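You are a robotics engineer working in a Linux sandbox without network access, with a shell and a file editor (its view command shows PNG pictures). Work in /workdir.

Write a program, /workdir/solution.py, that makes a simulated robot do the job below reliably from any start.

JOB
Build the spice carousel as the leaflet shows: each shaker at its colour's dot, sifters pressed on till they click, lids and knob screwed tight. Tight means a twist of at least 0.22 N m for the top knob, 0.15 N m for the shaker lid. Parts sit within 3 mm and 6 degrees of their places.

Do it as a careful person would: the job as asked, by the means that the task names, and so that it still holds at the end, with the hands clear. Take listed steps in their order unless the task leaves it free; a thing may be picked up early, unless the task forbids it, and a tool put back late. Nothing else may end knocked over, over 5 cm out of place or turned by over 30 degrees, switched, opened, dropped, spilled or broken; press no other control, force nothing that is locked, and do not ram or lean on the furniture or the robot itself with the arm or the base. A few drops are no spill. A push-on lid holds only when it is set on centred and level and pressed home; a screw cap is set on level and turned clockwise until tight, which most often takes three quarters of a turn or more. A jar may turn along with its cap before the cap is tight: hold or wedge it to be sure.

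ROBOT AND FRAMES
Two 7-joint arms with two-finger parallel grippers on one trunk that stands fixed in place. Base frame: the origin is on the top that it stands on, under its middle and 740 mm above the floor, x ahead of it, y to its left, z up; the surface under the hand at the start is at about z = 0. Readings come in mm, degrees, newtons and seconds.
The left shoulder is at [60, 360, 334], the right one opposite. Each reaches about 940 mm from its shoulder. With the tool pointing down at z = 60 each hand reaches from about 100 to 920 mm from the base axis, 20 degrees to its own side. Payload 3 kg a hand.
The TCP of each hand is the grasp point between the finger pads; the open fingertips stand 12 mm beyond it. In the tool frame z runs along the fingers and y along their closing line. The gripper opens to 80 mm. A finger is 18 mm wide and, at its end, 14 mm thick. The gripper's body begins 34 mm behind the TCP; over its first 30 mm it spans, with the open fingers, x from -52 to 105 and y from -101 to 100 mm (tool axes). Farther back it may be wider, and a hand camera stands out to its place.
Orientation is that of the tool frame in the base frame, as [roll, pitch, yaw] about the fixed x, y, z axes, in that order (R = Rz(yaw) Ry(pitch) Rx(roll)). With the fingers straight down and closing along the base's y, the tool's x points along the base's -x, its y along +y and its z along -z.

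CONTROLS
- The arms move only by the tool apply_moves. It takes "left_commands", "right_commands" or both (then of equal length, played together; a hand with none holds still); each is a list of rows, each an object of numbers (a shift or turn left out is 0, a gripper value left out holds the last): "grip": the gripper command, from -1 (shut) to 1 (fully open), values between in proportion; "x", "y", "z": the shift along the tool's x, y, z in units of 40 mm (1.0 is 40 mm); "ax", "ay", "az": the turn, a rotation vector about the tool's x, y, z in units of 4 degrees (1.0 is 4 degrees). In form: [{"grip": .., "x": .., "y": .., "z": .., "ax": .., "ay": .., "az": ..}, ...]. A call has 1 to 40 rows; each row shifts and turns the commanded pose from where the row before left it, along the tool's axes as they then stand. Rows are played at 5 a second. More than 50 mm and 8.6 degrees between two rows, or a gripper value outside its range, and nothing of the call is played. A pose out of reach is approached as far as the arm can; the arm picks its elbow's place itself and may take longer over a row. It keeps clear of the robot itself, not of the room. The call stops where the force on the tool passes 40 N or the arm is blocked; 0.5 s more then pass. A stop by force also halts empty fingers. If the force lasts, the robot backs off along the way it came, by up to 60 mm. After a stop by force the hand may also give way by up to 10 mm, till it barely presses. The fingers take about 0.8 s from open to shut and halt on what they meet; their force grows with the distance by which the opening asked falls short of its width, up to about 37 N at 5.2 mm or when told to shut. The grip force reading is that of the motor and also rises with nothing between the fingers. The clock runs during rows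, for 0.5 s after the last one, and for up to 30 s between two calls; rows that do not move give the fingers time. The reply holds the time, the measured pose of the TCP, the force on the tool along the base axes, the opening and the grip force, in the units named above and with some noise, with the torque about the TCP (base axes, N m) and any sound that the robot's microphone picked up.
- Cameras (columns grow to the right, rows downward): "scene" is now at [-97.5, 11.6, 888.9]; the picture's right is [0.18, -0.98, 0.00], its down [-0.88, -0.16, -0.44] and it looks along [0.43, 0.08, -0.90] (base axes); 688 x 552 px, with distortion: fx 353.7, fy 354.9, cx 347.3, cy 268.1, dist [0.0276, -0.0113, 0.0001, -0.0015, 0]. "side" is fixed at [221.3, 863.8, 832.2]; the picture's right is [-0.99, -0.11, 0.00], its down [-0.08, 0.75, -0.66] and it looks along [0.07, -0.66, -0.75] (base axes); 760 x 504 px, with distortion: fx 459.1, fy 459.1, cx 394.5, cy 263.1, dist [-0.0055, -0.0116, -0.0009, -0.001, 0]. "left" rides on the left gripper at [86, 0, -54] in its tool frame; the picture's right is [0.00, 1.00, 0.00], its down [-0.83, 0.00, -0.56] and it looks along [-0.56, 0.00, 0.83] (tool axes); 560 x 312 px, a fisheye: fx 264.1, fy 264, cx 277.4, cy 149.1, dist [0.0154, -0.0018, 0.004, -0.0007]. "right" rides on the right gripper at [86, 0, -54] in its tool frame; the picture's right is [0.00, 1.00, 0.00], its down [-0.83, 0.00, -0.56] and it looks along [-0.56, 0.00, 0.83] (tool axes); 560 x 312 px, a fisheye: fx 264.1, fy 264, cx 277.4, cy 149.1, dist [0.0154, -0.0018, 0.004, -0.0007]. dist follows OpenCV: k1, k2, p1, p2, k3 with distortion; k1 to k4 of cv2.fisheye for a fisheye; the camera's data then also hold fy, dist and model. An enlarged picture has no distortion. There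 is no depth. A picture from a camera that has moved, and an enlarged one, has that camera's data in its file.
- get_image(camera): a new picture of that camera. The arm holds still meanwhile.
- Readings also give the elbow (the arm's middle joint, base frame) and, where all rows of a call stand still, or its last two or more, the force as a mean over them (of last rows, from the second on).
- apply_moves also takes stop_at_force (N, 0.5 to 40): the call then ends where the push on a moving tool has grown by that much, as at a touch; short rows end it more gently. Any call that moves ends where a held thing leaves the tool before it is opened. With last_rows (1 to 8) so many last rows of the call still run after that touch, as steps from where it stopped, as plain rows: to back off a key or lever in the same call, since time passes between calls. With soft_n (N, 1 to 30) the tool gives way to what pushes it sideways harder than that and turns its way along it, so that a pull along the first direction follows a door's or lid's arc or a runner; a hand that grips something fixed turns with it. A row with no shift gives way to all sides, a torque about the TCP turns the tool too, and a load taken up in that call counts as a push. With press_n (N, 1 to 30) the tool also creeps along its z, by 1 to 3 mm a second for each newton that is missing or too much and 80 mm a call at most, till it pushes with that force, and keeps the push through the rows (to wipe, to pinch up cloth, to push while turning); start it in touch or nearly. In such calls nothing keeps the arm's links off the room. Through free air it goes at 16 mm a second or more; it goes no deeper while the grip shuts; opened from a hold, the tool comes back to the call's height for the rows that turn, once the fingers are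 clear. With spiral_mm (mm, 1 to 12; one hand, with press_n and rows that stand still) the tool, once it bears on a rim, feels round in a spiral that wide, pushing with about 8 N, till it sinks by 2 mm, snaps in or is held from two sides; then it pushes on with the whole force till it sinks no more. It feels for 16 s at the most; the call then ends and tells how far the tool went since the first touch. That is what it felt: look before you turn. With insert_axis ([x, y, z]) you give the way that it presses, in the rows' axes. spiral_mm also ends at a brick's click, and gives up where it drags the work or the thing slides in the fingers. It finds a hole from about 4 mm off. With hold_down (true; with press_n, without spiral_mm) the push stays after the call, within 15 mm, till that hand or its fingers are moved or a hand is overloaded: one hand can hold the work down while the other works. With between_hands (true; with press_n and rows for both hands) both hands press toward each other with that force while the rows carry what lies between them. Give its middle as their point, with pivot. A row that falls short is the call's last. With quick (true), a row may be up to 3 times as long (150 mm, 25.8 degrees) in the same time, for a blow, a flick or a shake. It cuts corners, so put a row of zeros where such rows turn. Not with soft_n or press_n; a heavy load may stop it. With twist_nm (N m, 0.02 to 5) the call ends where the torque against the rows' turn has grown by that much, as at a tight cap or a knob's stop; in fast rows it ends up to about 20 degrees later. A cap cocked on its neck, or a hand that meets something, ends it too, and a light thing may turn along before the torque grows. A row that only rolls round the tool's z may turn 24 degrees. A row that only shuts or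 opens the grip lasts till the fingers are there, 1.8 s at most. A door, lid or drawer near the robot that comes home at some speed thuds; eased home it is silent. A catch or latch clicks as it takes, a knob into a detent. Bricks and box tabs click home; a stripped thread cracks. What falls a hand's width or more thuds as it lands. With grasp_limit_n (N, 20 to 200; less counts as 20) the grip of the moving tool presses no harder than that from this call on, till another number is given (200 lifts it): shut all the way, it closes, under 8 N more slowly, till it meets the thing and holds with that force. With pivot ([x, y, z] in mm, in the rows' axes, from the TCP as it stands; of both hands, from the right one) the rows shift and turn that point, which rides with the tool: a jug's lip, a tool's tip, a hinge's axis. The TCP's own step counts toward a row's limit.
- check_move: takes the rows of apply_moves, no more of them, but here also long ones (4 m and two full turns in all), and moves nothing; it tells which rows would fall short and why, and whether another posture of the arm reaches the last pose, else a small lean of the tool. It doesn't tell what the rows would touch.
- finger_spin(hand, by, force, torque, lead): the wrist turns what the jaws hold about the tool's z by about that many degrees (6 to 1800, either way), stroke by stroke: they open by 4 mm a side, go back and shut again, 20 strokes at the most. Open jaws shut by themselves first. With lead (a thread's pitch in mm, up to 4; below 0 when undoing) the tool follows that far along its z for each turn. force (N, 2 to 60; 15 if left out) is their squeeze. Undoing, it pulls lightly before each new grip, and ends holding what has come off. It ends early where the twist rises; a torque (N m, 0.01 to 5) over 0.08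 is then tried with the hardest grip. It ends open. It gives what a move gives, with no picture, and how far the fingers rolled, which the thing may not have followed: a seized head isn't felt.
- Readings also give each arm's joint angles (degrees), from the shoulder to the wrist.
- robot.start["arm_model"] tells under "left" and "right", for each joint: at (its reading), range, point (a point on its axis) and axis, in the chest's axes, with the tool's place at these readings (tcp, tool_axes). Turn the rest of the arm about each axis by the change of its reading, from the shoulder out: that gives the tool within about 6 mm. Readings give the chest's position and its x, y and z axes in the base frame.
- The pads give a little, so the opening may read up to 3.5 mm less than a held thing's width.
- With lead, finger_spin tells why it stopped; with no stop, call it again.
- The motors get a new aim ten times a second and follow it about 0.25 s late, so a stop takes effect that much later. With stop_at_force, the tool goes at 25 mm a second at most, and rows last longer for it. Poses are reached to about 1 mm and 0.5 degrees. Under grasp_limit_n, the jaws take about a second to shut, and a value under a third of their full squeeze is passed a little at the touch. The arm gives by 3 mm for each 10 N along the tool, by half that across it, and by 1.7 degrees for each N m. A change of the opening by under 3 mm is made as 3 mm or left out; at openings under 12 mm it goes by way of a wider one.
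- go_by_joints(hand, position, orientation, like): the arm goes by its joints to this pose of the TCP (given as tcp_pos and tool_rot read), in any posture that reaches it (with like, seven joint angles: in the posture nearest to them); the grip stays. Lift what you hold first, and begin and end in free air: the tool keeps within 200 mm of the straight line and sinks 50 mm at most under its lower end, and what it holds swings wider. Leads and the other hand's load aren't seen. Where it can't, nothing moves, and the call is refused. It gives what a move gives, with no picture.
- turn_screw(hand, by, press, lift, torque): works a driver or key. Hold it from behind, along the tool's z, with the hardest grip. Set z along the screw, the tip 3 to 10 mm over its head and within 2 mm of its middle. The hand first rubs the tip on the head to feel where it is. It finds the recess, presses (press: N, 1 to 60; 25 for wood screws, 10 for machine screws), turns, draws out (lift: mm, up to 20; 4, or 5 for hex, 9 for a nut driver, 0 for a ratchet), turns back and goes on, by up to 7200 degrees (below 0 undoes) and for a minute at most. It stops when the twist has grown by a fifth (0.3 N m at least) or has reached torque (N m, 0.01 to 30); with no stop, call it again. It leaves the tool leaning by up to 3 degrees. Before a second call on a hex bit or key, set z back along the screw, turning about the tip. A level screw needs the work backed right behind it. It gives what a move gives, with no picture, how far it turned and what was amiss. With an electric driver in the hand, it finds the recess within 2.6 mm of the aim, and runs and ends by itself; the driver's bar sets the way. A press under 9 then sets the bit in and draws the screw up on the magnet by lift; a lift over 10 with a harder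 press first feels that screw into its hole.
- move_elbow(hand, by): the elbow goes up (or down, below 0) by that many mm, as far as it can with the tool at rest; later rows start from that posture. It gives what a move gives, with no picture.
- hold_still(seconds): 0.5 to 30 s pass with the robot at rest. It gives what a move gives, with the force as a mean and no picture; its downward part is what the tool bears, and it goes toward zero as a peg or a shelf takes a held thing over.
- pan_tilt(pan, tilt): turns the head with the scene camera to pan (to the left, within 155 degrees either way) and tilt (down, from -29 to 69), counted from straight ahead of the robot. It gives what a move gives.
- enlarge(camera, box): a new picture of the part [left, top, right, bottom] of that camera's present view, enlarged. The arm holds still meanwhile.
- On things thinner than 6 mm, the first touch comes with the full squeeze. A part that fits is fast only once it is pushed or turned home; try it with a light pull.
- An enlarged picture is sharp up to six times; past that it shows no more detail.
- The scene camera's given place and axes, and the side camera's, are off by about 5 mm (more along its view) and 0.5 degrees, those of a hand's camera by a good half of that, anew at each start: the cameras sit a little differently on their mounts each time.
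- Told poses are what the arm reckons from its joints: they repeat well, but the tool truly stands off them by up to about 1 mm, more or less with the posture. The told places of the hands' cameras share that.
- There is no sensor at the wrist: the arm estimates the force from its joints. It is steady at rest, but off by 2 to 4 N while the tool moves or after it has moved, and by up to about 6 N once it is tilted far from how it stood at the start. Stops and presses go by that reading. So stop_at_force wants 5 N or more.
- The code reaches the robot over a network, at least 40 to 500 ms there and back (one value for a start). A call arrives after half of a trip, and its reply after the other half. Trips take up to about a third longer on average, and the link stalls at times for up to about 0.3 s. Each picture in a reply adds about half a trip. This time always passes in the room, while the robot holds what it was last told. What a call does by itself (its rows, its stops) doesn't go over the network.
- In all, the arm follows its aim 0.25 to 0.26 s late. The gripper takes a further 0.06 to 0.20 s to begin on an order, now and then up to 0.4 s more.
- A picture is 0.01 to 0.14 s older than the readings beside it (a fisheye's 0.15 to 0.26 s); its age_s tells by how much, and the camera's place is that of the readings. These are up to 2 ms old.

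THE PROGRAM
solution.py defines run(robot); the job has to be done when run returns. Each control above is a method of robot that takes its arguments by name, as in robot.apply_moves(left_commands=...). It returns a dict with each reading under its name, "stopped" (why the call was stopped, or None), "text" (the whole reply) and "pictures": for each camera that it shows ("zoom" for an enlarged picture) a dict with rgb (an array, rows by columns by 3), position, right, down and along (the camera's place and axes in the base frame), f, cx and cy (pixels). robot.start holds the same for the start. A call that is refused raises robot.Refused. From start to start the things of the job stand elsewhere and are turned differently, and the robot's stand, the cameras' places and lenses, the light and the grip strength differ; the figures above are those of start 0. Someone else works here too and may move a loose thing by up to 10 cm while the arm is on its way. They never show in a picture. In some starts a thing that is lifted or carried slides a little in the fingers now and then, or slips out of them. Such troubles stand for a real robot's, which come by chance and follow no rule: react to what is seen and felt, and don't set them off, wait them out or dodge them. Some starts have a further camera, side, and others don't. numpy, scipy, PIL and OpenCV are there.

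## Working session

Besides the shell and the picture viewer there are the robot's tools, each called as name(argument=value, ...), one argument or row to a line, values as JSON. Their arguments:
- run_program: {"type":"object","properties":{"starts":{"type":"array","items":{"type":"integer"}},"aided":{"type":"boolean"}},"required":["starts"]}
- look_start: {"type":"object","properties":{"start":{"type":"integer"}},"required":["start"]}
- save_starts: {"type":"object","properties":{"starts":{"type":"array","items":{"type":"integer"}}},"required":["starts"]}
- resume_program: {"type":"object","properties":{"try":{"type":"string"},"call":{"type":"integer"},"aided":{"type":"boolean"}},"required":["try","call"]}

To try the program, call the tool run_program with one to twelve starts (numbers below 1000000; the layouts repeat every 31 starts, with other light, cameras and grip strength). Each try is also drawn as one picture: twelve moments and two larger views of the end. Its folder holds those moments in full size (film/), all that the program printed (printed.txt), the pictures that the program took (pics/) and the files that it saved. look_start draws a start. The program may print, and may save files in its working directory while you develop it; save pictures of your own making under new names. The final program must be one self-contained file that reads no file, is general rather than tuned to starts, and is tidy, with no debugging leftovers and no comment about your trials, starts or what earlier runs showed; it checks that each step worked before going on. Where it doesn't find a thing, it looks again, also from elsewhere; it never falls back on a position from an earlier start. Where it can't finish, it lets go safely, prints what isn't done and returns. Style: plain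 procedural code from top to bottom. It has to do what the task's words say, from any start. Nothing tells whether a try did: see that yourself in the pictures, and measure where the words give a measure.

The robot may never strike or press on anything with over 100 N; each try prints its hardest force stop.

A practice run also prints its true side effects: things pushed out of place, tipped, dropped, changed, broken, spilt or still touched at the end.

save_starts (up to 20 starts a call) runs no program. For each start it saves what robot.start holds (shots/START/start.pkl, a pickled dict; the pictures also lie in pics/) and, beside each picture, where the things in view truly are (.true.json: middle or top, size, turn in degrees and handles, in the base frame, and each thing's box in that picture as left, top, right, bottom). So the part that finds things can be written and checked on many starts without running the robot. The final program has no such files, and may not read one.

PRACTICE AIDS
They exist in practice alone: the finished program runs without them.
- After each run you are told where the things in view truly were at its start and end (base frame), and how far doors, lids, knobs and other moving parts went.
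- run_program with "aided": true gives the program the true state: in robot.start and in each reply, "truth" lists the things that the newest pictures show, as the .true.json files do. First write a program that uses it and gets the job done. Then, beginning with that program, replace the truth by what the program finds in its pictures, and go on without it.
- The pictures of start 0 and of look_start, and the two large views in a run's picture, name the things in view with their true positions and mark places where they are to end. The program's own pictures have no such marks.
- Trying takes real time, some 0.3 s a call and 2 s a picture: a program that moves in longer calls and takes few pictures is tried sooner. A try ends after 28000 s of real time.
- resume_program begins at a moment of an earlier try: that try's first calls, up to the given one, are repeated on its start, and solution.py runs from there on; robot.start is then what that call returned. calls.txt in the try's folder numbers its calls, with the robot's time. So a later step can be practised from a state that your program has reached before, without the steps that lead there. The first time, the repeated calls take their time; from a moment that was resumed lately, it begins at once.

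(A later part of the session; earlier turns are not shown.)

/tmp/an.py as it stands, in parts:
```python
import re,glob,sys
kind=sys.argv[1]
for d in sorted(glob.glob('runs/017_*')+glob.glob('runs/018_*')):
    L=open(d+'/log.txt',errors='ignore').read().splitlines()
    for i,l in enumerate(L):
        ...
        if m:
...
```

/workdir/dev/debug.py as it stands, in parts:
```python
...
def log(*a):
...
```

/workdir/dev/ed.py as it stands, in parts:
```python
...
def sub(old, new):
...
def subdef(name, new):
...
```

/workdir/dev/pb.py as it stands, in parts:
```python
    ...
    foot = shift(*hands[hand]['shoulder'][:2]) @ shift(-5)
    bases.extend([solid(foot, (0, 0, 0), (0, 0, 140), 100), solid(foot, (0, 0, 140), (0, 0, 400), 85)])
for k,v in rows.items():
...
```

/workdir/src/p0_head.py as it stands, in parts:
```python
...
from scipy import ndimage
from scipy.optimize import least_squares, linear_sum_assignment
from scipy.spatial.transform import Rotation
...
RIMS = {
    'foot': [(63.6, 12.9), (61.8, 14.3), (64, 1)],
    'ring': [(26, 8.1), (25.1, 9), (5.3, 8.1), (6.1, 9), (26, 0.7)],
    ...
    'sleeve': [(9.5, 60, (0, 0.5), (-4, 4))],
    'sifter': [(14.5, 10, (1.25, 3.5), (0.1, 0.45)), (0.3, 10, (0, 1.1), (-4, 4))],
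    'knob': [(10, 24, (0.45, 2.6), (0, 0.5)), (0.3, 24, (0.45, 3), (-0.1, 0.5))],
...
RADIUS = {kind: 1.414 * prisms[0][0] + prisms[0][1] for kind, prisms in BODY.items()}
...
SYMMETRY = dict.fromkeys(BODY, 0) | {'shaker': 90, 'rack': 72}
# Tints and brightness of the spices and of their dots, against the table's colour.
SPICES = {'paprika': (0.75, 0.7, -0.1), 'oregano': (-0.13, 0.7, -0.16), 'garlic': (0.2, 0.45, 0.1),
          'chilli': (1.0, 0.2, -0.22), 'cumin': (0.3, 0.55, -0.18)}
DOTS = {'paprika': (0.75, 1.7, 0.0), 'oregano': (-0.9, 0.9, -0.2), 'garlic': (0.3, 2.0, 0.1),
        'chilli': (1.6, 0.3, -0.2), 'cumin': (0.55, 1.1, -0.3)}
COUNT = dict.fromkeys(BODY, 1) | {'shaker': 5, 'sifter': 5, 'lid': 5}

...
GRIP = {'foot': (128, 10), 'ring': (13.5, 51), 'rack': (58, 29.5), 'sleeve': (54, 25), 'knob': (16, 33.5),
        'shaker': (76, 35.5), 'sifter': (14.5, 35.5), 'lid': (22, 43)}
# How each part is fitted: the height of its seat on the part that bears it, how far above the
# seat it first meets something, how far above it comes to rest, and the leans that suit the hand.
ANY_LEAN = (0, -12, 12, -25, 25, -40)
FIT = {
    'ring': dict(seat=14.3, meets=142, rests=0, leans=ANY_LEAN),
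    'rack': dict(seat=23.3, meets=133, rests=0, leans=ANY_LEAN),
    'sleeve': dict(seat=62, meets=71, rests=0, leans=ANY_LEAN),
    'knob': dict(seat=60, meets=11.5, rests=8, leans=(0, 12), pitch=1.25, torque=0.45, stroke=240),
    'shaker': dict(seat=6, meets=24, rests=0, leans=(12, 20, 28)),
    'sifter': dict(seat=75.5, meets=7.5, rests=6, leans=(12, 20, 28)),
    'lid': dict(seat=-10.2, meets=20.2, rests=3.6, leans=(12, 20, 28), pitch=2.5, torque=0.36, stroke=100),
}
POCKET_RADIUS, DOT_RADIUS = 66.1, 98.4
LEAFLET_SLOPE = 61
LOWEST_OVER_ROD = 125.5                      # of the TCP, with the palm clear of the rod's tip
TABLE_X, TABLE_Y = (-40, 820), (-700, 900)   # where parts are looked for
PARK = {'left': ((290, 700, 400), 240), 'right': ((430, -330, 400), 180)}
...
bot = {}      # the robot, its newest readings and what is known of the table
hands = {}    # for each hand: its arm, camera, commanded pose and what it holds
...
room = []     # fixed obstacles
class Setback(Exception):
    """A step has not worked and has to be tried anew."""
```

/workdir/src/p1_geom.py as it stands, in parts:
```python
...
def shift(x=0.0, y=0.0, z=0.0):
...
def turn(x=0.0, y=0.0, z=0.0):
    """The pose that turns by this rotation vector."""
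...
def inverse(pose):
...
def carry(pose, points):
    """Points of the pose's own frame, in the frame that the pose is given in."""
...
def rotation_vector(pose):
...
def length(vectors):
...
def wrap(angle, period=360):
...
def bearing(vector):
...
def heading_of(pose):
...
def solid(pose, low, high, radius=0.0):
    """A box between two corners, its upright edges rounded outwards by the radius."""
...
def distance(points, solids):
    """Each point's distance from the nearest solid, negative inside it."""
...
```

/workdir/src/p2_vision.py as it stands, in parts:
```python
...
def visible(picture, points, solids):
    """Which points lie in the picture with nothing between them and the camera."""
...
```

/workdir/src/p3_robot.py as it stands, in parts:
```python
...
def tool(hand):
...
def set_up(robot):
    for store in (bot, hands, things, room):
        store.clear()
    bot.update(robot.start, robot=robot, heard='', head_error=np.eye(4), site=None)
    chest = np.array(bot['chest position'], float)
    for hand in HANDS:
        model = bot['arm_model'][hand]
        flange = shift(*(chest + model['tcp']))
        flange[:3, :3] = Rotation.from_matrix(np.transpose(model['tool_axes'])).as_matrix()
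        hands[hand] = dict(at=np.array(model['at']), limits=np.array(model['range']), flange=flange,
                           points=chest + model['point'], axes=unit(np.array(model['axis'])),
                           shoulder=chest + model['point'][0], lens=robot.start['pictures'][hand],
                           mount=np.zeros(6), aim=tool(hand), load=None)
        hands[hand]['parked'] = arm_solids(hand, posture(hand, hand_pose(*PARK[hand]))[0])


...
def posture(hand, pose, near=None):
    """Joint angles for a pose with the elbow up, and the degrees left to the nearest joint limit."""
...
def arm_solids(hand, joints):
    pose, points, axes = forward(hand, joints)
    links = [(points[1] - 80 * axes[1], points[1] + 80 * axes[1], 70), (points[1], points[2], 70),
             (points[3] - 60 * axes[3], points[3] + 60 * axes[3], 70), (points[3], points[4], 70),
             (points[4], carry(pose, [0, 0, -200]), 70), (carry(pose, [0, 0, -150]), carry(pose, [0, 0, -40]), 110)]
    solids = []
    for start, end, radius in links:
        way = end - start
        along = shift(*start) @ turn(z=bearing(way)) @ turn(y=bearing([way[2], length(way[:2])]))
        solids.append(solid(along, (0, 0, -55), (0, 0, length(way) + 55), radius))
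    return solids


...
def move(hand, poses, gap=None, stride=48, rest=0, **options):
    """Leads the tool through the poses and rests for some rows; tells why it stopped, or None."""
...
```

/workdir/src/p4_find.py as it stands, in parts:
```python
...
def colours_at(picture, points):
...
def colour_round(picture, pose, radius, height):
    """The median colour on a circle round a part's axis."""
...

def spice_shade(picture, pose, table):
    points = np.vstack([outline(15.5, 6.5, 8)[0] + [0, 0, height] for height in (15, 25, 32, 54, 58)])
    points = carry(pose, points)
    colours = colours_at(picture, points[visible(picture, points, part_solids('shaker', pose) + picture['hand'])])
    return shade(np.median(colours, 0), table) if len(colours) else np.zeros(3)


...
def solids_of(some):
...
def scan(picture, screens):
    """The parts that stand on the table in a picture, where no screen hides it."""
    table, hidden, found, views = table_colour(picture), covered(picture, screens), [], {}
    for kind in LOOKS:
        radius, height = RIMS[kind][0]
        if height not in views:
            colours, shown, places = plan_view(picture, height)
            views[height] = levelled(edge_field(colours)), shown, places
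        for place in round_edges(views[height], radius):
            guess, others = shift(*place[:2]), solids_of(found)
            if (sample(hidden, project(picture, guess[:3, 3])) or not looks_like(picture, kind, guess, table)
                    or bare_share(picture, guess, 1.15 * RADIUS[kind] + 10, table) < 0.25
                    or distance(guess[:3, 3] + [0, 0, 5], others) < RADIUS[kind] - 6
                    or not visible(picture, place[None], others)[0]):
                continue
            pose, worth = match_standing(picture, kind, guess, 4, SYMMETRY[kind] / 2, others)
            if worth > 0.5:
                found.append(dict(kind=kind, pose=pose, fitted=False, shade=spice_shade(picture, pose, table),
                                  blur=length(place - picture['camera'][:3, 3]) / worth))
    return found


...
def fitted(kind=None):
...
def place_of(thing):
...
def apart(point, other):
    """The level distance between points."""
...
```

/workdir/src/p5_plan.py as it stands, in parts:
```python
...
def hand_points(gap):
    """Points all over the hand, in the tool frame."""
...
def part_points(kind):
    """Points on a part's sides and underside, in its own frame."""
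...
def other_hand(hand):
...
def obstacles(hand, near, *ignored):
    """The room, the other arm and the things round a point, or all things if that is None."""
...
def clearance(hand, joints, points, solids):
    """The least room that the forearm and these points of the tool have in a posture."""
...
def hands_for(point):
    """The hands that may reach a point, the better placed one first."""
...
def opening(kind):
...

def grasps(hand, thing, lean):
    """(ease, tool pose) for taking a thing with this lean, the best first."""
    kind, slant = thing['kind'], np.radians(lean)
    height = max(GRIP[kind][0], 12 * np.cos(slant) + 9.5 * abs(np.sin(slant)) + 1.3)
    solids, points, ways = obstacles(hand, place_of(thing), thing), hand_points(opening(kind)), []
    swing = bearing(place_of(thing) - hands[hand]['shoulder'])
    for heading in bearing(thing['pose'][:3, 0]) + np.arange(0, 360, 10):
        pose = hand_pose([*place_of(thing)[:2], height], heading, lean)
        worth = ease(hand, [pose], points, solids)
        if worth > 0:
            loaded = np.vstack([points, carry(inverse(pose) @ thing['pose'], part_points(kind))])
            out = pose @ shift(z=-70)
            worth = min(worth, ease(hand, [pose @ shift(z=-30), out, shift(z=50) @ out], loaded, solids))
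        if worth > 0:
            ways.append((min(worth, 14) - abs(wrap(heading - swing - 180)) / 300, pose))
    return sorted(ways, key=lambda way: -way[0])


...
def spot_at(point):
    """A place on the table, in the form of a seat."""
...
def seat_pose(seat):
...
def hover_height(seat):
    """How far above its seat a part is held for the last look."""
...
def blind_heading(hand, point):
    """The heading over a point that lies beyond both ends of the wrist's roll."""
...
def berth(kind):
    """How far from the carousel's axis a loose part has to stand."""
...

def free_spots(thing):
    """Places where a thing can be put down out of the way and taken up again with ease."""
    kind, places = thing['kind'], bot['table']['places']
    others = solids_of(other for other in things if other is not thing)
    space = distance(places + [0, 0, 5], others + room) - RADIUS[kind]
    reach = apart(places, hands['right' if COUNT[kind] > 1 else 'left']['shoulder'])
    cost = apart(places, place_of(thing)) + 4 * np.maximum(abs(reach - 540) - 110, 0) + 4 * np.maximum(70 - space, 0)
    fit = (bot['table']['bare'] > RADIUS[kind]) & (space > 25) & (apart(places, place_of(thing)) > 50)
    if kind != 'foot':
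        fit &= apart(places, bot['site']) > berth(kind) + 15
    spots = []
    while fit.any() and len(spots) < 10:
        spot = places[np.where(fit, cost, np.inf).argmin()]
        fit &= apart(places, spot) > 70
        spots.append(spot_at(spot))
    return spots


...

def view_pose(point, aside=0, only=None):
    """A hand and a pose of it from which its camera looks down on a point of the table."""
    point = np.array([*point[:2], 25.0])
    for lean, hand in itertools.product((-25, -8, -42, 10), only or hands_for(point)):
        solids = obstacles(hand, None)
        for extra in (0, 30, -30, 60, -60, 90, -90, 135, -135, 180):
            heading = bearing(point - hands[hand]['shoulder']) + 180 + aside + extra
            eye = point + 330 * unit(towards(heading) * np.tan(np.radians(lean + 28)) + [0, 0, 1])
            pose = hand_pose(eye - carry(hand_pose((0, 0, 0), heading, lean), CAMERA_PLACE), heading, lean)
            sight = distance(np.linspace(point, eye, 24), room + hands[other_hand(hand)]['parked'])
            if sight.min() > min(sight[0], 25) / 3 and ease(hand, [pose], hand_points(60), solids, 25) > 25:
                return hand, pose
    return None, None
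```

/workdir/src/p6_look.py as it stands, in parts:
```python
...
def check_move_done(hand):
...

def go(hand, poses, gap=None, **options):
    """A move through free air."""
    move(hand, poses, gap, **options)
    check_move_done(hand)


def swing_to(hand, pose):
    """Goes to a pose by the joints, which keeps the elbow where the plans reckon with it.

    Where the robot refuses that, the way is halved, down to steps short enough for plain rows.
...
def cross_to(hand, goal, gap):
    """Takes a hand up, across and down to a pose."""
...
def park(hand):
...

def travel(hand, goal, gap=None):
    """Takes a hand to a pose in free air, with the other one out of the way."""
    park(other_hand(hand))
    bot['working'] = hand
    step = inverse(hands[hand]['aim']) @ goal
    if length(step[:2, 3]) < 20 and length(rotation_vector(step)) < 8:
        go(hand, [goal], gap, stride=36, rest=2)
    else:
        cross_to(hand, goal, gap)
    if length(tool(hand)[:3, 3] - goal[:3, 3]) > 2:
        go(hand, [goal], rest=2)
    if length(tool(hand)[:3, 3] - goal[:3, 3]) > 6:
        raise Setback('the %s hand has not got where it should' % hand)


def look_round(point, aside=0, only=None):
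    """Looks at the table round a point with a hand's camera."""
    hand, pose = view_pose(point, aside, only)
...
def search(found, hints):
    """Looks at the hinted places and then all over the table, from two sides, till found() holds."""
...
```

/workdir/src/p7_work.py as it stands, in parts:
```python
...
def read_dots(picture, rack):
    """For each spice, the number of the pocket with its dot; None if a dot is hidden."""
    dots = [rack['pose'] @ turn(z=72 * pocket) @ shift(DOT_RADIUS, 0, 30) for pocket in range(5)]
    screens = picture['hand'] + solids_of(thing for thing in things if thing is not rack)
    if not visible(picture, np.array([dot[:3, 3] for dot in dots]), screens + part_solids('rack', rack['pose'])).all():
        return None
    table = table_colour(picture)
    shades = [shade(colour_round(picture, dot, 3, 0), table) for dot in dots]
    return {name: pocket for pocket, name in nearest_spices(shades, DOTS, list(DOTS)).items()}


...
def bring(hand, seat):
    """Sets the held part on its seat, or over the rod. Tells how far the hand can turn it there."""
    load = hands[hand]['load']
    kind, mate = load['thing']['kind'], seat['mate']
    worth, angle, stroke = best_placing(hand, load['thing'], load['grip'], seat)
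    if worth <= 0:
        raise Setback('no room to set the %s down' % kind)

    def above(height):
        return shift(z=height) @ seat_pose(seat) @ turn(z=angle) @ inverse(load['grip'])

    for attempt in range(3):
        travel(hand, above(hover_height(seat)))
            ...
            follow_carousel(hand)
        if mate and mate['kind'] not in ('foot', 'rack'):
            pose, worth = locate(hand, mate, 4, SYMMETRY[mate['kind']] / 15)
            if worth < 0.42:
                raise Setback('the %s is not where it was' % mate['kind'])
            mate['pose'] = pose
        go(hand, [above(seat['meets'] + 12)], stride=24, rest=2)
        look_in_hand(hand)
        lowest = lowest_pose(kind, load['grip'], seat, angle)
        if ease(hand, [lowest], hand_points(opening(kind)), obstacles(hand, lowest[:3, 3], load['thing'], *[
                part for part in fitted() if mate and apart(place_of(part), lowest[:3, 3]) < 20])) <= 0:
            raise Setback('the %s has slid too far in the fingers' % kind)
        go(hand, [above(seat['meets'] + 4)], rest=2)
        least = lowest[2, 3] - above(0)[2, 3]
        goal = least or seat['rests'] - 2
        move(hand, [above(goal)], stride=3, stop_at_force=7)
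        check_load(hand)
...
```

```bash
cd /workdir && for k in ring rack sleeve knob; do echo $k; python3 /tmp/an.py $k | cut -c1-150; done; echo shaker; python3 /tmp/an.py shaker | cut -c1-150 | tail -24; echo lid;  python3 /tmp/an.py lid | cut -c1-130 | tail -12
```

```text
ring
4 r z 0.6 e049[-0.8 0.2 -0.3]t-0.2 [ 0.1 0. -0. ]t0.1 [-0. -0. -0.]t-0.0 OVER 97.4 off [-0.   0.4] h259.9 l0.1
6 r z -0.6 e045[-0.1 -0.1 0.9]t-0.6 [-0.1 -0.1 -0.2]t-0.1 [0.1 0. 0.2]t0.1 OVER 98.3 off [-1.3 -0.7] h199.9 l0.3
0 r z 0.9 e077[-0.4 -0. -0.5]t-0.3 [-0.1 0. -0. ]t0.0 [ 0.1 -0.  0. ]t0.1 OVER 98.0 off [-0.   0.2] h259.9 l0.2
1 r z -0.0 e065[-0.2 0.2 0.4]t-0.2 [ 0.1 0. -0. ]t0.1 [-0. 0. -0.]t-0.0 OVER 95.5 off [-0.6  0.6] h169.6 l-12.1
2 r z -0.0 
2 r z -0.0 
2 r z -0.0 
2 r z -0.0 
2 r z -0.0 
2 r z -0.0 
2 r z -0.0 
3 r z 0.3 e042[-0.4 -0.3 0.1]t-0.0 [0.1 0.2 0. ]t0.1 [ 0.  0.1 -0.1]t-0.0 OVER 98.3 off [0.1 0.3] h260.0 l0.1
5 r z 0.5 e053[-1.5 0. -1.1]t-0.3 [0.1 0.1 0.1]t0.1 [0.1 0.1 0.1]t0.1 [-0. -0.1 -0.1]t-0.0 [ 2.2 -0.  0.8]t0.4 [0.6 0.3 0.2]t14.1
6 r z 0.7 e054[-0. -0.5 -0.8]t-0.2 [ 0.1 -0.  0. ]t0.0 [-0. -0. -0.1]t-0.0 OVER 98.3 off [-0.   0.3] h200.1 l0.1
7 r z 0.7 
7 r z 0.7 
7 r z 0.2 e060[-0.2 0.3 0.1]t0.1
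8 r z -0.2 e059[-0.2 -0.1 0.7]t-0.2 [ 0.1 -0.1 -0. ]t0.1 [-0. -0. -0.]t-0.0 OVER 98.3 off [-0.2  0.3] h239.9 l0.2
rack
4 l z -0.8 e057[-0.4 0.  0.3]t-0.1 [-0.2 0.2 0.4]t-0.3 [ 0. -0.1 0.1]t0.1 OVER 45.4 off [-0.3 -0.8] h234.6 l-25.1
6 l z -0.8 e053[ 0.3 -0.2 0.4]t-0.1 [ 0.1 -0.3 0.1]t0.2 [ 0. 0. -0.]t-0.0 OVER 43.3 off [-1.7  0.1] h150.2 l-11.9
0 l z -1.7 e085[ 0.1 -0.2 1.5]t0.1 [-0.1 0.1 -0.1]t0.0 [0. 0.1 0. ]t0.0 OVER 44.0 off [-0.2  0.3] h234.0 l0.2
1 l z -1.8 e073[-0.5 0.2 1.2]t-0.1 [ 0.1 -0.2 -0. ]t-0.1 [0.1 0.2 0.1]t0.0 OVER 44.7 off [-1.3 -0.6] h179.4 l-11.7
3 l z -0.2 e050[-0. -0.3 0.3]t0.1 [-1.8 -0.3 1.4]t-1.0 [-0.2 0.1 -0.2]t-0.1 OVER 41.5 off [-0.5  0.4] h74.0 l-25.9
6 l z -0.8 e062[-0.5 -0.1 0.3]t0.1 [ 0.1 -0.  0.1]t0.2 [ 0.1 -0.1 0.1]t0.0 OVER 42.2 off [-0.8  0.1] h150.1 l-11.9
8 l z -0.5 e067[-0.3 -0.3 0.1]t0.2 [-0.  0.2 4.5]t0.1 [-0.1 0.1 -0.1]t-0.1 OVER 41.1 off [0.2 0. ] h234.3 l-0.1
sleeve
4 r z 0.0 e036[-0.1 0.2 -0.2]t-0.1 [-0.2 -0.2 0.1]t-0.1 [0.2 0. 0. ]t0.1 OVER -0.2 off [0.4 0.2] h50.0 l0.1
4 r z -0.3 e063[ 0.  0.2 -0. ]t-0.1
4 r z 8.3 e067[-4.2 0.2 -3. ]t-6.6 [-1.4 0.1 0.1]t-4.3 [ 0.2 0. -0.5]t-0.3 [-1.1 0.  0.8]t-2.0 [ 0.9 -0.1 -0.5]t2.3 OVER -2.1 off [0.7 0.8] h240.5 l-2
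6 r z 8.3 
6 r z 8.3 
6 r z 8.3 
6 r z 8.3 
6 r z 8.3 
6 r z 8.3 
6 r z 8.3 
0 r z -0.4 e052[-0.2 -0.1 -0.3]t-0.1 [ 0.1 -0.  0. ]t0.0 [ 0. 0. -0.]t-0.0 OVER -0.4 off [0.5 0.3] h250.1 l0.1
0 l z -0.5 e091[ 0.1 -0.1 0.6]t-0.1 [-0.3 -0. -0.1]t-0.2 [ 0.1 -0.1 -0. ]t0.0 OVER -0.2 off [-1.1 -1. ] h-9.9 l-0.3
1 r z -0.3 e079[-0.2 0.1 0.1]t-0.2 [-0.1 -0.  0.1]t-0.0 [ 0. 0. -0.]t0.0 OVER -0.8 off [-0.3  0.8] h233.7 l-0.0
3 r z -0.1 e056[-0.1 -0.1 -0.3]t0.2 [-0.6 0.1 0.3]t-0.1 [-0.1 0.1 0. ]t0.1 OVER -0.4 off [-0.3  0.6] h-66.2 l11.9
5 r z -0.2 e040[-0. -0. -0.]t-0.4 [-0.1 -0. -0.2]t-0.1 [-0.  0.  0.1]t0.1 OVER 0.1 off [0.7 0.5] h210.1 l-0.0
6 r z 0.7 e068[-0.3 -0.4 -1.2]t-0.2 [ 0.1 -0.1 0.1]t0.0 [-0.  0.1 -0. ]t-0.0 OVER -0.6 off [0.2 0.2] h231.9 l-0.1
8 r z -1.1 e040[ 0.2 -0.2 0.7]t-0.2 [-0.1 0.  0.1]t-0.0 [ 0.1 0.1 -0.1]t-0.0 OVER 0.0 off [0.1 0.1] h220.0 l0.0
8 l z 0.1 e073[ 0.1 -0.3 -0.6]t-0.1 [-0.2 0.1 -0.1]t-0.1 [0.2 0. 0.2]t0.1 OVER -0.5 off [ 0.7 -0.1] h190.4 l-0.4
knob
4 l z 0.1 e077[ 0.7 -0.2 0.3]t0.2 [-0.1 0.1 -0.2]t-0.1 [-0.1 0.1 -0.2]t-0.1 [-0. -0.  0.1]t0.0 OVER 7.5 off [0.6 0.6] h249.7 l-0.2
0 l z -0.8 e098[-0.1 -0.1 0.5]t0.3 [-0.1 -0.1 -0.1]t-0.0 [-0.2 -0. -0.1]t-0.1 OVER 8.4 off [-0.5  0.3] h250.4 l-0.2
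1 r z -0.3 e086[ 0.3 0.1 -0.5]t0.1 [ 0.1 0.1 -0.1]t0.0 [-0. -0. -0.]t-0.0 OVER 7.6 off [ 0.5 -0. ] h84.0 l0.2
3 r z -0.2 e034[ 0.1 -0.3 -0.2]t0.4 [-0.  0.1 -0. ]t-0.1 [-0.  0.1 -0. ]t-0.1 [ 0.1 0. -0. ]t0.1 OVER 0.1 off [0.1 0. ] h230.1 l-0.0
3 r z -0.1 e063[ 0. -0.1 -0.2]t0.4 [-0.3 0.1 -0. ]t-0.1 [-0.3 0.1 -0. ]t-0.1 [-0.1 -0.2 0. ]t-0.1 [-0.1 -0.2 0. ]t-0.1 OVER 7.1 off [0.3 0.3] h24.1 l0
6 l z 0.5 e075[ 0.2 -0. -0.1]t0.1 [ 0.3 -0. -0. ]t0.3 [ 0.3 -0. -0. ]t0.3 [-0.1 0.1 0.1]t-0.0 OVER 7.3 off [ 0.1 -0.8] h180.8 l0.3
8 l z 0.8 e080[-0.1 -0.2 -0.5]t0.4 [ 0.2 0.1 -0.1]t0.1 [ 0.2 0.1 -0.1]t0.1 [-0. -0.1 0.1]t0.0 [-0. -0.1 0.1]t0.0 OVER 6.7 off [-0.2  0.2] h200.3 l0.1
shaker
1 r z -0.4 e095[ 0.6 -0.3 0.4]t0.1 [-0.9 0.2 0.4]t-0.5 [ 0.  0.2 -0.3]t-0.3 OVER -0.2 off [0.6 0.3] h75.1 l11.4
1 r z -0.9 e102[-0.6 -0.1 0.6]t-0.3 [-0.1 -0.5 0.2]t0.0 [0.1 0.1 0. ]t-0.1 OVER -0.4 off [0.4 0.2] h43.2 l12.0
1 r z -0.8 e109[-1.1 -0.3 0.7]t-0.6 [0.1 0. 0.1]t0.1 [-0.1 0.2 0.1]t0.1 OVER -0.4 off [-0.3  0.6] h259.1 l12.4
1 r z -0.4 e116[-2. -0.1 0.6]t-0.7 [0. 0.2 0.3]t0.2 [-0.1 -0.  0.1]t-0.0 OVER -0.6 off [0.5 0.3] h188.5 l12.4
1 r z -0.5 e123[-1.1 -0.2 0.8]t-0.7 [0. 0.1 0.2]t0.3 [-0.1 -0.1 -0. ]t-0.0 OVER -0.3 off [-0.3  0.2] h-26.9 l12.1
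2 r z -0.3 e051[-0.6 0.2 0.9]t-0.1 [-0.1 0.2 -0.4]t-0.4 [ 0.1 -0.1 0.1]t0.1 OVER 0.6 off [0.5 0.4] h239.9 l-0.5
3 r z 0.0 e074[-1.8 -0.3 0.3]t-0.1 [-0.1 -0.2 0.1]t-0.1 [ 0.1 -0.  0.2]t0.0 OVER -0.8 off [-0.   0.9] h250.9 l11.8
3 r z 0.2 e081[ 1. -0.2 -0.4]t0.0 [-0.7 0.3 0.6]t-0.4 [ 0.1 0.3 -0.1]t-0.1 OVER -0.1 off [-0.2  0.5] h-6.5 l11.7
3 r z 0.1 e088[-1.2 -0.5 -0.1]t-0.7 [0.3 0.5 0.5]t0.6 [0.1 0. 0. ]t-0.1 OVER -0.6 off [0.1 0.3] h25.0 l12.7
3 r z 0.6 e095[-0.2 -0.1 -0.5]t-0.9 [0.3 0.1 0.7]t0.8 [0.3 0.3 0.8]t-0.2 OVER -0.8 off [0.2 0.2] h-81.9 l12.8
3 r z -0.4 e102[-0.5 0.  0.5]t0.1 [ 0.4 -0.2 -0.4]t0.1 [-0.2 -0.1 0.1]t-0.1 OVER -0.1 off [0.2 0.6] h188.5 l20.0
5 r z -0.0 e034[-0.5 0.  0.5]t-0.3 [-0. -0. -0.3]t-0.2 [-0.2 -0.1 -0.2]t-0.2 OVER 0.5 off [0.4 0.2] h-89.3 l-0.3
6 r z 1.0 e085[-5.1 -0.5 0.6]t0.0 [-0.8 0.4 0.2]t-0.4 [ 0.1 -0.3 0.1]t0.0 [ 1.4 0.5 -0.3]t1.2 [-0.2 -0.1 -0.1]t-0.1 OVER -0.0 off [-0.   1.1] h71.1 l1
6 r z -0.6 e095[-0.5 -0.4 -0.5]t-0.3 [-0.1 -0.  0.2]t0.1 [ 0.1 0.1 -0. ]t-0.0 OVER -0.7 off [0.1 0.7] h-64.6 l12.1
6 r z 1.0 e102[-0.1 -0.1 -0.8]t-0.6 [ 0.3 -0.4 0.4]t0.4 [-0.1 0.2 -0.2]t-0.3 OVER -0.7 off [ 0. -0.] h36.5 l11.7
6 r z 0.9 e109[-1.9 -0.3 -0.2]t-0.5 [-0.1 2.1 0.2]t0.2 [ 2.4 -1.8 -0.5]t1.9 [ 0.1 -1.8 0.1]t0.0 OVER -0.6 off [0.7 0.4] h-72.5 l12.4
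6 r z 0.8 e117[-0.7 0. -0.8]t-0.7 [ 0.3 -0.1 0.2]t0.3 [-0.2 0. -0. ]t-0.2 OVER -0.5 off [0.5 0.1] h175.2 l12.3
7 r z 0.5 e033[-0.2 -0.  0.5]t0.3 [-1.1 -0.2 -0.4]t-0.9 [0.2 0.1 0.1]t0.2 OVER 0.5 off [0.2 0.6] h251.8 l-0.9
8 r z -0.8 e034[-0.2 -0.1 0.7]t-0.1 [ 0.4 0. -0.2]t-0.1 [-0.2 -0.2 -0. ]t-0.1 OVER 0.4 off [0.7 0.8] h215.3 l-0.5
8 r z -0.6 e091[ 0.7 -0.9 0.8]t-0.0 [-0.9 0.5 0.2]t-0.5 [ 0.1 0.5 -0.1]t-0.1 OVER -0.0 off [0.3 0.6] h215.5 l11.2
8 r z -0.6 e098[-1.7 -0.8 0.7]t-0.9 [0.3 0.2 0.6]t0.6 [-0.1 0.1 -0.1]t-0.1 OVER -1.1 off [-0.1  0.3] h247.2 l12.6
8 r z -1.2 e105[-2. -0.3 1.7]t-0.3 [-0.4 0.1 -0.1]t-0.1 [-0.1 0.1 -0. ]t-0.1 OVER 0.0 off [0.5 0.6] h43.6 l11.8
8 r z -0.7 e112[-0.9 -0.2 0.9]t-0.9 [-0.1 0.3 0.3]t0.6 [-0.1 -0.1 -0.1]t-0.2 OVER -0.3 off [0.1 0.6] h31.9 l12.4
8 r z -0.8 e119[-1.5 -0.4 0.9]t-0.6 [0.1 0.3 0.1]t0.1 [-0.2 -0.1 0. ]t0.0 OVER -0.6 off [0.1 0.3] h180.1 l12.2
lid
6 r z 0.7 e180[-0.2 -0.4 -0.6]t-0.5 [-0.4 -0.3 0.2]t0.1 [-0.1 0.3 0.1]t-0.0 OVER 1.9 off [-1.4  1.8] h232.8 l12.0
6 r z 0.5 e188[-0.7 -0.3 -0.1]t-0.3 [-0.1 -0.2 0.1]t0.0 [0. 0.2 0. ]t0.0 OVER 3.0 off [ 0.7 -0.4] h15.3 l19.6
6 r z 0.5 e196[-0.5 -0.5 -0.2]t-0.2 [-0.3 0.  0.3]t0.0 [ 0. -0. -0.]t0.0 OVER 2.7 off [0.1 0.1] h-65.5 l19.9
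6 r z 0.4 e204[-1. -0.5 -0. ]t-0.4 [-0.3 -0.1 0.3]t0.2 [-0.1 -0. -0.1]t-0.0 OVER 3.1 off [-0.5  0.5] h89.1 l20.4
7 r z -0.1 e039[-0.7 0.2 0.4]t-0.6 [-0.1 -0.  0.2]t-0.0 [-0.1 0.2 0.1]t0.0 OVER -0.0 off [ 0.5 -0.4] h229.7 l-0.3
7 r z 0.1 e045[-0.8 0.2 0.3]t-0.9 [0.1 0.2 0.3]t0.1 [-0.1 -0.  0.1]t-0.1 OVER -0.3 off [-0.   0.2] h179.8 l0.1
8 r z -1.0 e046[-0.5 -0.2 1. ]t-0.7 [-0.1 -0.1 0.2]t0.0 [-0.1 0.  0. ]t-0.1 OVER -0.4 off [0.4 0.2] h180.1 l-0.0
8 r z -0.9 e167[-0.3 -0.1 1.2]t-0.4 [-0.4 0.  0.2]t-0.1 [-0. 0. 0.]t0.0 OVER 4.1 off [0.  0.2] h267.1 l11.7
8 r z -1.2 e175[-0.7 -0.1 1.3]t-0.8 [-0.1 0.1 0.1]t0.4 [0. 0.1 0.1]t0.0 OVER 4.1 off [0.8 0.1] h-20.0 l12.4
8 r z -1.2 e183[-0.6 -0.2 0.6]t-0.4 [-0.6 0.1 -0.5]t-0.7 [-0.2 0.1 0. ]t-0.1 OVER 3.4 off [0.6 0.2] h51.2 l11.3
8 l z 0.5 e191[-0.9 -0.2 -0.2]t-0.4 [-0.1 -0.1 0. ]t-0.0 [-0.  0. -0.1]t-0.1 OVER 3.0 off [0.2 0.1] h91.8 l11.8
8 r z -0.7 e199[-0.2 -0.1 1.2]t-0.3 [-0.6 -0.1 0.4]t-1.6 [-0.1 -0.1 0. ]t-0.0 OVER 4.2 off [ 0.1 -0. ] h191.8 l10.4
```

```bash
cd /workdir && cat > /tmp/tt.py <<'E'
import re,glob
for d in sorted(glob.glob('runs/017_*')+glob.glob('runs/018_*')):
    out=[]
    for l in open(d+'/log.txt',errors='ignore'):
        a=re.search(r'bring -> stroke (\d+) .* h(\S+) l',l)
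        if a: stroke=int(a.group(1)); h0=float(a.group(2)); n=0
        a=re.search(r'turn_stroke -> (\w+) \(.* h(\S+) l',l)
        if a:
            if a.group(1)=='True': out.append('%d'%(n*stroke+(h0-float(a.group(2))+5)%360-5))
            n+=1
    print(d,out)
E
python3 /tmp/tt.py; tail -3 runs/018_start3/printed.txt; grep -a -c . runs/018_start3/log.txt
```

```text
runs/017_start1 []
runs/017_start4 ['2167', '551', '562', '550', '546', '545']
runs/017_start6 []
runs/018_start0 ['2427', '553', '550', '553', '561']
runs/018_start1 ['2172', '553', '555']
runs/018_start2 []
runs/018_start3 ['2173', '544', '546', '549', '548', '543']
runs/018_start5 []
runs/018_start6 ['2652', '534', '560', '553', '552', '547']
runs/018_start7 []
runs/018_start8 ['2172', '553', '545', '552', '546', '549']
497
```

```bash
cd /workdir && cp -r src /tmp/src_c4 && cat > /tmp/e1.py <<'E'
exec(open('/workdir/dev/ed.py').read())
# ---- constants
sub("from scipy.optimize import least_squares, linear_sum_assignment", "from scipy.optimize import least_squares")
sub("""# Tints and brightness of the spices and of their dots, against the table's colour.
SPICES = {'paprika': (0.75, 0.7, -0.1), 'oregano': (-0.13, 0.7, -0.16), 'garlic': (0.2, 0.45, 0.1),
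          'chilli': (1.0, 0.2, -0.22), 'cumin': (0.3, 0.55, -0.18)}
DOTS = {'paprika': (0.75, 1.7, 0.0), 'oregano': (-0.9, 0.9, -0.2), 'garlic': (0.3, 2.0, 0.1),
        'chilli': (1.6, 0.3, -0.2), 'cumin': (0.55, 1.1, -0.3)}
""", """# The spices' colours: of a label's bands against its white, and of a dot against the rack's wood.
BANDS = {'paprika': (0.93, 0.5, 0.05), 'oregano': (0.18, 0.6, 0.12), 'garlic': (0.93, 0.81, 0.05),
         'chilli': (0.75, 0.13, 0.08), 'cumin': (0.44, 0.27, 0.08)}
DOTS = {'paprika': (1.11, 0.71, 0.2), 'oregano': (0.29, 0.82, 0.33), 'garlic': (1.15, 1.11, 0.18),
        'chilli': (0.93, 0.29, 0.33), 'cumin': (0.56, 0.42, 0.26)}
""")
sub("'foot': [(63.6, 12.9), (61.8, 14.3), (64, 1)],", "'foot': [(63.3, 12.9), (61.5, 14.3), (63.7, 1)],")
sub("'sifter': [(14.5, 10, (1.25, 3.5), (0.1, 0.45)), (0.3, 10, (0, 1.1), (-4, 4))],",
    "'sifter': [(14.5, 10, (1.25, 3.5), (0.1, 0.45)), (0.3, 10, (0, 1.1), (-4, 4))],")
sub("""# How each part is fitted: the height of its seat on the part that bears it, how far above the
# seat it first meets something, how far above it comes to rest, and the leans that suit the hand.
ANY_LEAN = (0, -12, 12, -25, 25, -40)
FIT = {
    'ring': dict(seat=14.3, meets=142, rests=0, leans=ANY_LEAN),
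    'rack': dict(seat=23.3, meets=133, rests=0, leans=ANY_LEAN),
    'sleeve': dict(seat=62, meets=71, rests=0, leans=ANY_LEAN),
    'knob': dict(seat=60, meets=11.5, rests=8, leans=(0, 12), pitch=1.25, torque=0.45, stroke=240),
    'shaker': dict(seat=6, meets=24, rests=0, leans=(12, 20, 28)),
    'sifter': dict(seat=75.5, meets=7.5, rests=6, leans=(12, 20, 28)),
    'lid': dict(seat=-10.2, meets=20.2, rests=3.6, leans=(12, 20, 28), pitch=2.5, torque=0.36, stroke=100),
}
""", """# The leaflet's steps in their order. For each part: the one that bears it, the height of its seat
# on that, how far above the seat it first meets something, how far above it may be let go, and the
# leans that suit the hand. For threads: pitch, length in degrees, twist to apply, longest stroke.
ANY_LEAN, OUTWARDS = (0, -12, 12, -25, 25, -35, -45), (12, 20, 28)
FIT = {
    'ring': dict(on='foot', seat=14.3, meets=142, rests=122, leans=ANY_LEAN),
    'rack': dict(on='foot', seat=23.3, meets=133, rests=50, leans=ANY_LEAN),
    'sleeve': dict(on='rack', seat=62, meets=71, rests=0, leans=ANY_LEAN),
    'knob': dict(on='sleeve', seat=60, meets=11.5, rests=8, leans=(0, 12),
                 pitch=1.25, thread=2160, torque=0.38, stroke=240),
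    'shaker': dict(on='rack', seat=6, meets=24, rests=0, leans=OUTWARDS),
    'sifter': dict(on='shaker', seat=75.5, meets=7.5, rests=7, leans=OUTWARDS),
    'lid': dict(on='sifter', seat=-11, meets=21, rests=4.4, leans=OUTWARDS,
                pitch=2.5, thread=540, torque=0.28, stroke=100),
}
""")
sub("LEAFLET_SLOPE = 61\n", "LEAFLET_SLOPE = 61\nWRIST_GIVE, ARM_GIVE = 1.7, 0.3              # degrees for each N m, mm for each N\n")
# ---- robot
sub("bot.update(robot.start, robot=robot, heard='', head_error=np.eye(4), site=None)",
    "bot.update(robot.start, robot=robot, heard='', head_error=np.eye(4), site=None, barred=[])")
sub("""    links = [(points[1] - 80 * axes[1], points[1] + 80 * axes[1], 70), (points[1], points[2], 70),
             (points[3] - 60 * axes[3], points[3] + 60 * axes[3], 70), (points[3], points[4], 70),
""", """    links = [(points[1] - 80 * axes[1], points[1] + 80 * axes[1], 95), (points[1], points[2], 85),
             (points[3] - 60 * axes[3], points[3] + 60 * axes[3], 80), (points[3], points[4], 75),
""")
sub("(0, 0, 140), 100), solid(foot, (0, 0, 140), (0, 0, 400), 85)])", "(0, 0, 140), 114), solid(foot, (0, 0, 140), (0, 0, 400), 95)])")
# ---- colours
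subdef('shade', '')
subdef('spice_shade', '')
subdef('nearest_spices', '''
def spice_of(colour, known):
    """The spice with this colour, or None if none is near it."""
    name = min(known, key=lambda name: length(colour - known[name]))
    return name if length(colour - known[name]) < 0.25 else None


def read_label(picture, pose, screens):
    """The spice of a shaker, by the label that faces the camera; None if that is hidden."""
    face = pose @ turn(z=90 * round(bearing(carry(inverse(pose), picture['camera'][:3, 3])) / 90))
    bands, white = (carry(face, list(itertools.product([22], range(-12, 13), heights)))
                    for heights in ((33, 35, 51.5, 53.5), (39.5, 40.5, 46.5, 47.5)))
    if not visible(picture, np.vstack([bands, white]), screens + picture['hand']).all():
        return None
    return spice_of(np.median(colours_at(picture, bands), 0) / np.percentile(colours_at(picture, white), 75, 0), BANDS)


def read_dots(picture, pose, screens):
    """For each spice, the number of the rack's pocket with its dot; None if one is not clear."""
    dots = [pose @ turn(z=72 * pocket) @ shift(DOT_RADIUS, 0, 30) for pocket in range(5)]
    if not visible(picture, np.array([dot[:3, 3] for dot in dots]), screens + picture['hand']).all():
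        return None
    names = [spice_of(colour_round(picture, dot, 3, 0) / colour_round(picture, dot, 8.3, 0), DOTS) for dot in dots]
    return {name: pocket for pocket, name in enumerate(names)} if set(names) == set(DOTS) else None
''')
sub("""                found.append(dict(kind=kind, pose=pose, fitted=False, shade=spice_shade(picture, pose, table),
                                  blur=length(place - picture['camera'][:3, 3]) / worth))
""", """                found.append(dict(kind=kind, pose=pose, fitted=False,
                                  blur=length(place - picture['camera'][:3, 3]) / worth))
""")
# ---- planning
subdef('ease', '''
def is_barred(hand, pose):
    """Whether the hand has just failed to get to a pose like this one."""
    return any(hand == other and length(pose[:3, 3] - barred[:3, 3]) < 45
               and abs(wrap(heading_of(pose) - heading_of(barred))) < 40 for other, barred in bot['barred'])


def ease(hand, poses, points, solids, floor=0.0):
    """The least room that the arm and these points of the tool have in the poses.

    A joint near its limit counts as little room. The search ends once it is under the floor.
    """
    joints, least = None, 40.0
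    for pose in poses:
        joints, spare = posture(hand, pose, joints)
        least = min(least, -1 if is_barred(hand, pose) else 2.5 * (spare - 2))
        if least > floor:
            least = min(least, clearance(hand, joints, points, solids))
        if least <= floor:
            break
    return least
''')
sub("""    height = max(GRIP[kind][0], 12 * np.cos(slant) + 9.5 * abs(np.sin(slant)) + 1.3)
""", """    height = level_of(thing['pose']) + max(GRIP[kind][0], 12 * np.cos(slant) + 9.5 * abs(np.sin(slant)) + 1.3)
""")
sub("""def grasps(hand, thing, lean):""", '''def level_of(pose):
    """The height of what a part stands on; the table's, unless it plainly stands higher."""
    return pose[2, 3] * (pose[2, 3] > 4)


def grasps(hand, thing, lean):''')
subdef('lowest_pose', '''
def over_seat(grip, seat, angle, height):
    """The tool's pose with the part this high over the seat, turned by the angle."""
    return shift(z=height) @ seat_pose(seat) @ turn(z=angle) @ inverse(grip)


def lowest_pose(kind, grip, seat, angle):
    """The tool's pose with the part on the seat, or as near to that as the rod allows."""
    pose = over_seat(grip, seat, angle, 0)
    if seat['mate'] and kind in ('ring', 'rack'):
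        pose[2, 3] = LOWEST_OVER_ROD
    return pose
''')
subdef('best_placing', '''
def placing_ease(hand, thing, grip, seat, angle):
    """The room that a hand has for setting a part on a seat, turned by the angle."""
    kind, goal = thing['kind'], seat_pose(seat)[:3, 3]
    beneath = [part for part in fitted() if seat['mate'] and apart(place_of(part), goal) < 10]
    points, lowest = hand_points(opening(kind)), lowest_pose(kind, grip, seat, angle)
    if not seat['mate']:
        points = np.vstack([points, carry(grip, part_points(kind))])
    poses = [lowest, shift(z=30) @ lowest, over_seat(grip, seat, angle, hover_height(seat))]
    return min(ease(hand, poses, points, obstacles(hand, goal, thing, *beneath)), 14)


def best_placing(hand, thing, grip, seat):
    """(ease, angle, free turn from there) of the best way to set a held part on a seat."""
    kind, goal = thing['kind'], seat_pose(seat)
    angles = np.arange(0, -360, -90 if seat['mate'] and kind == 'shaker' else -10)
    eases, ways = [placing_ease(hand, thing, grip, seat, angle) for angle in angles], []
    for index, angle in enumerate(angles):
        worth, stroke = eases[index], 0
        if 'pitch' in seat:
            while stroke < seat['stroke'] and eases[(index + stroke // 10 + 1) % 36] > 3:
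                stroke += 10
            worth = (min(worth, 3) + 7 * stroke / seat['stroke']) * (stroke >= 30 and worth > 3)
        if kind == 'rack' and worth > 8:
            worth += abs(wrap(bearing(goal[:3, 0]) + angle - blind_heading('right', goal[:3, 3]), 72)) / 2
        ways.append((worth, angle, stroke))
    return max(ways)
''')
subdef('free_spots', '''
def free_spots(thing, hand):
    """Places where a thing can be put down out of the way and taken up again by this hand with ease."""
    kind, places = thing['kind'], bot['table']['places']
    fixed = distance(places + [0, 0, 100], room) - RADIUS[kind]
    space = distance(places + [0, 0, 5], solids_of(other for other in things if other is not thing) + room) - RADIUS[kind]
    lacks = [abs(apart(places, hands[hand]['shoulder']) - 520) - 110, 70 - space, (130 - fixed) / 2]
    cost = apart(places, place_of(thing)) + 4 * np.maximum(lacks, 0).sum(0)
    fit = (bot['table']['bare'] > RADIUS[kind]) & (space > 25) & (apart(places, place_of(thing)) > 50)
    if kind != 'foot':
        fit &= apart(places, bot['site']) > berth(kind) + 15
    spots = []
    while fit.any() and len(spots) < 12:
        spot = places[np.where(fit, cost, np.inf).argmin()]
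        fit &= apart(places, spot) > 90
        spots.append(spot_at(spot))
    return spots
''')
sub("""def view_pose(point, aside=0, only=None):
    \"\"\"A hand and a pose of it from which its camera looks down on a point of the table.\"\"\"
    point = np.array([*point[:2], 25.0])
    for lean, hand in itertools.product((-25, -8, -42, 10), only or hands_for(point)):""",
"""def view_pose(point, aside=0, only=None, leans=(-25, -8, -42, 10)):
    \"\"\"A hand and a pose of it from which its camera looks down on a point of the table.\"\"\"
    point = np.array([*point[:2], 25.0])
    for lean, hand in itertools.product(leans, only or hands_for(point)):""")
subdef('travel', '''
def travel(hand, goal, gap=None):
    """Takes a hand to a pose in free air, with the other one out of the way."""
    park(other_hand(hand))
    bot['working'] = hand
    step = inverse(hands[hand]['aim']) @ goal
    try:
        if length(step[:2, 3]) < 20 and length(rotation_vector(step)) < 8:
            go(hand, [goal], gap, stride=36, rest=2)
        else:
            cross_to(hand, goal, gap)
    except Setback:
        bot['barred'].append((hand, goal))
        raise
    if length(tool(hand)[:3, 3] - goal[:3, 3]) > 2:
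        go(hand, [goal], rest=2)
''')
subdef('go', '''
def go(hand, poses, gap=None, **options):
    """A move through free air."""
    move(hand, poses, gap, **options)
    check_move_done(hand)
    if poses and length(tool(hand)[:3, 3] - poses[-1][:3, 3]) > 7:
        bot['barred'].append((hand, poses[-1]))
        raise Setback('the %s hand has not got where it should' % hand)
''')
E
python3 /tmp/e1.py 2>&1 | tail -3; grep -n "def read_dots" src/*
```

```text
src/p4_find.py:95:def read_dots(picture, pose, screens):
src/p7_work.py:70:def read_dots(picture, rack):
```

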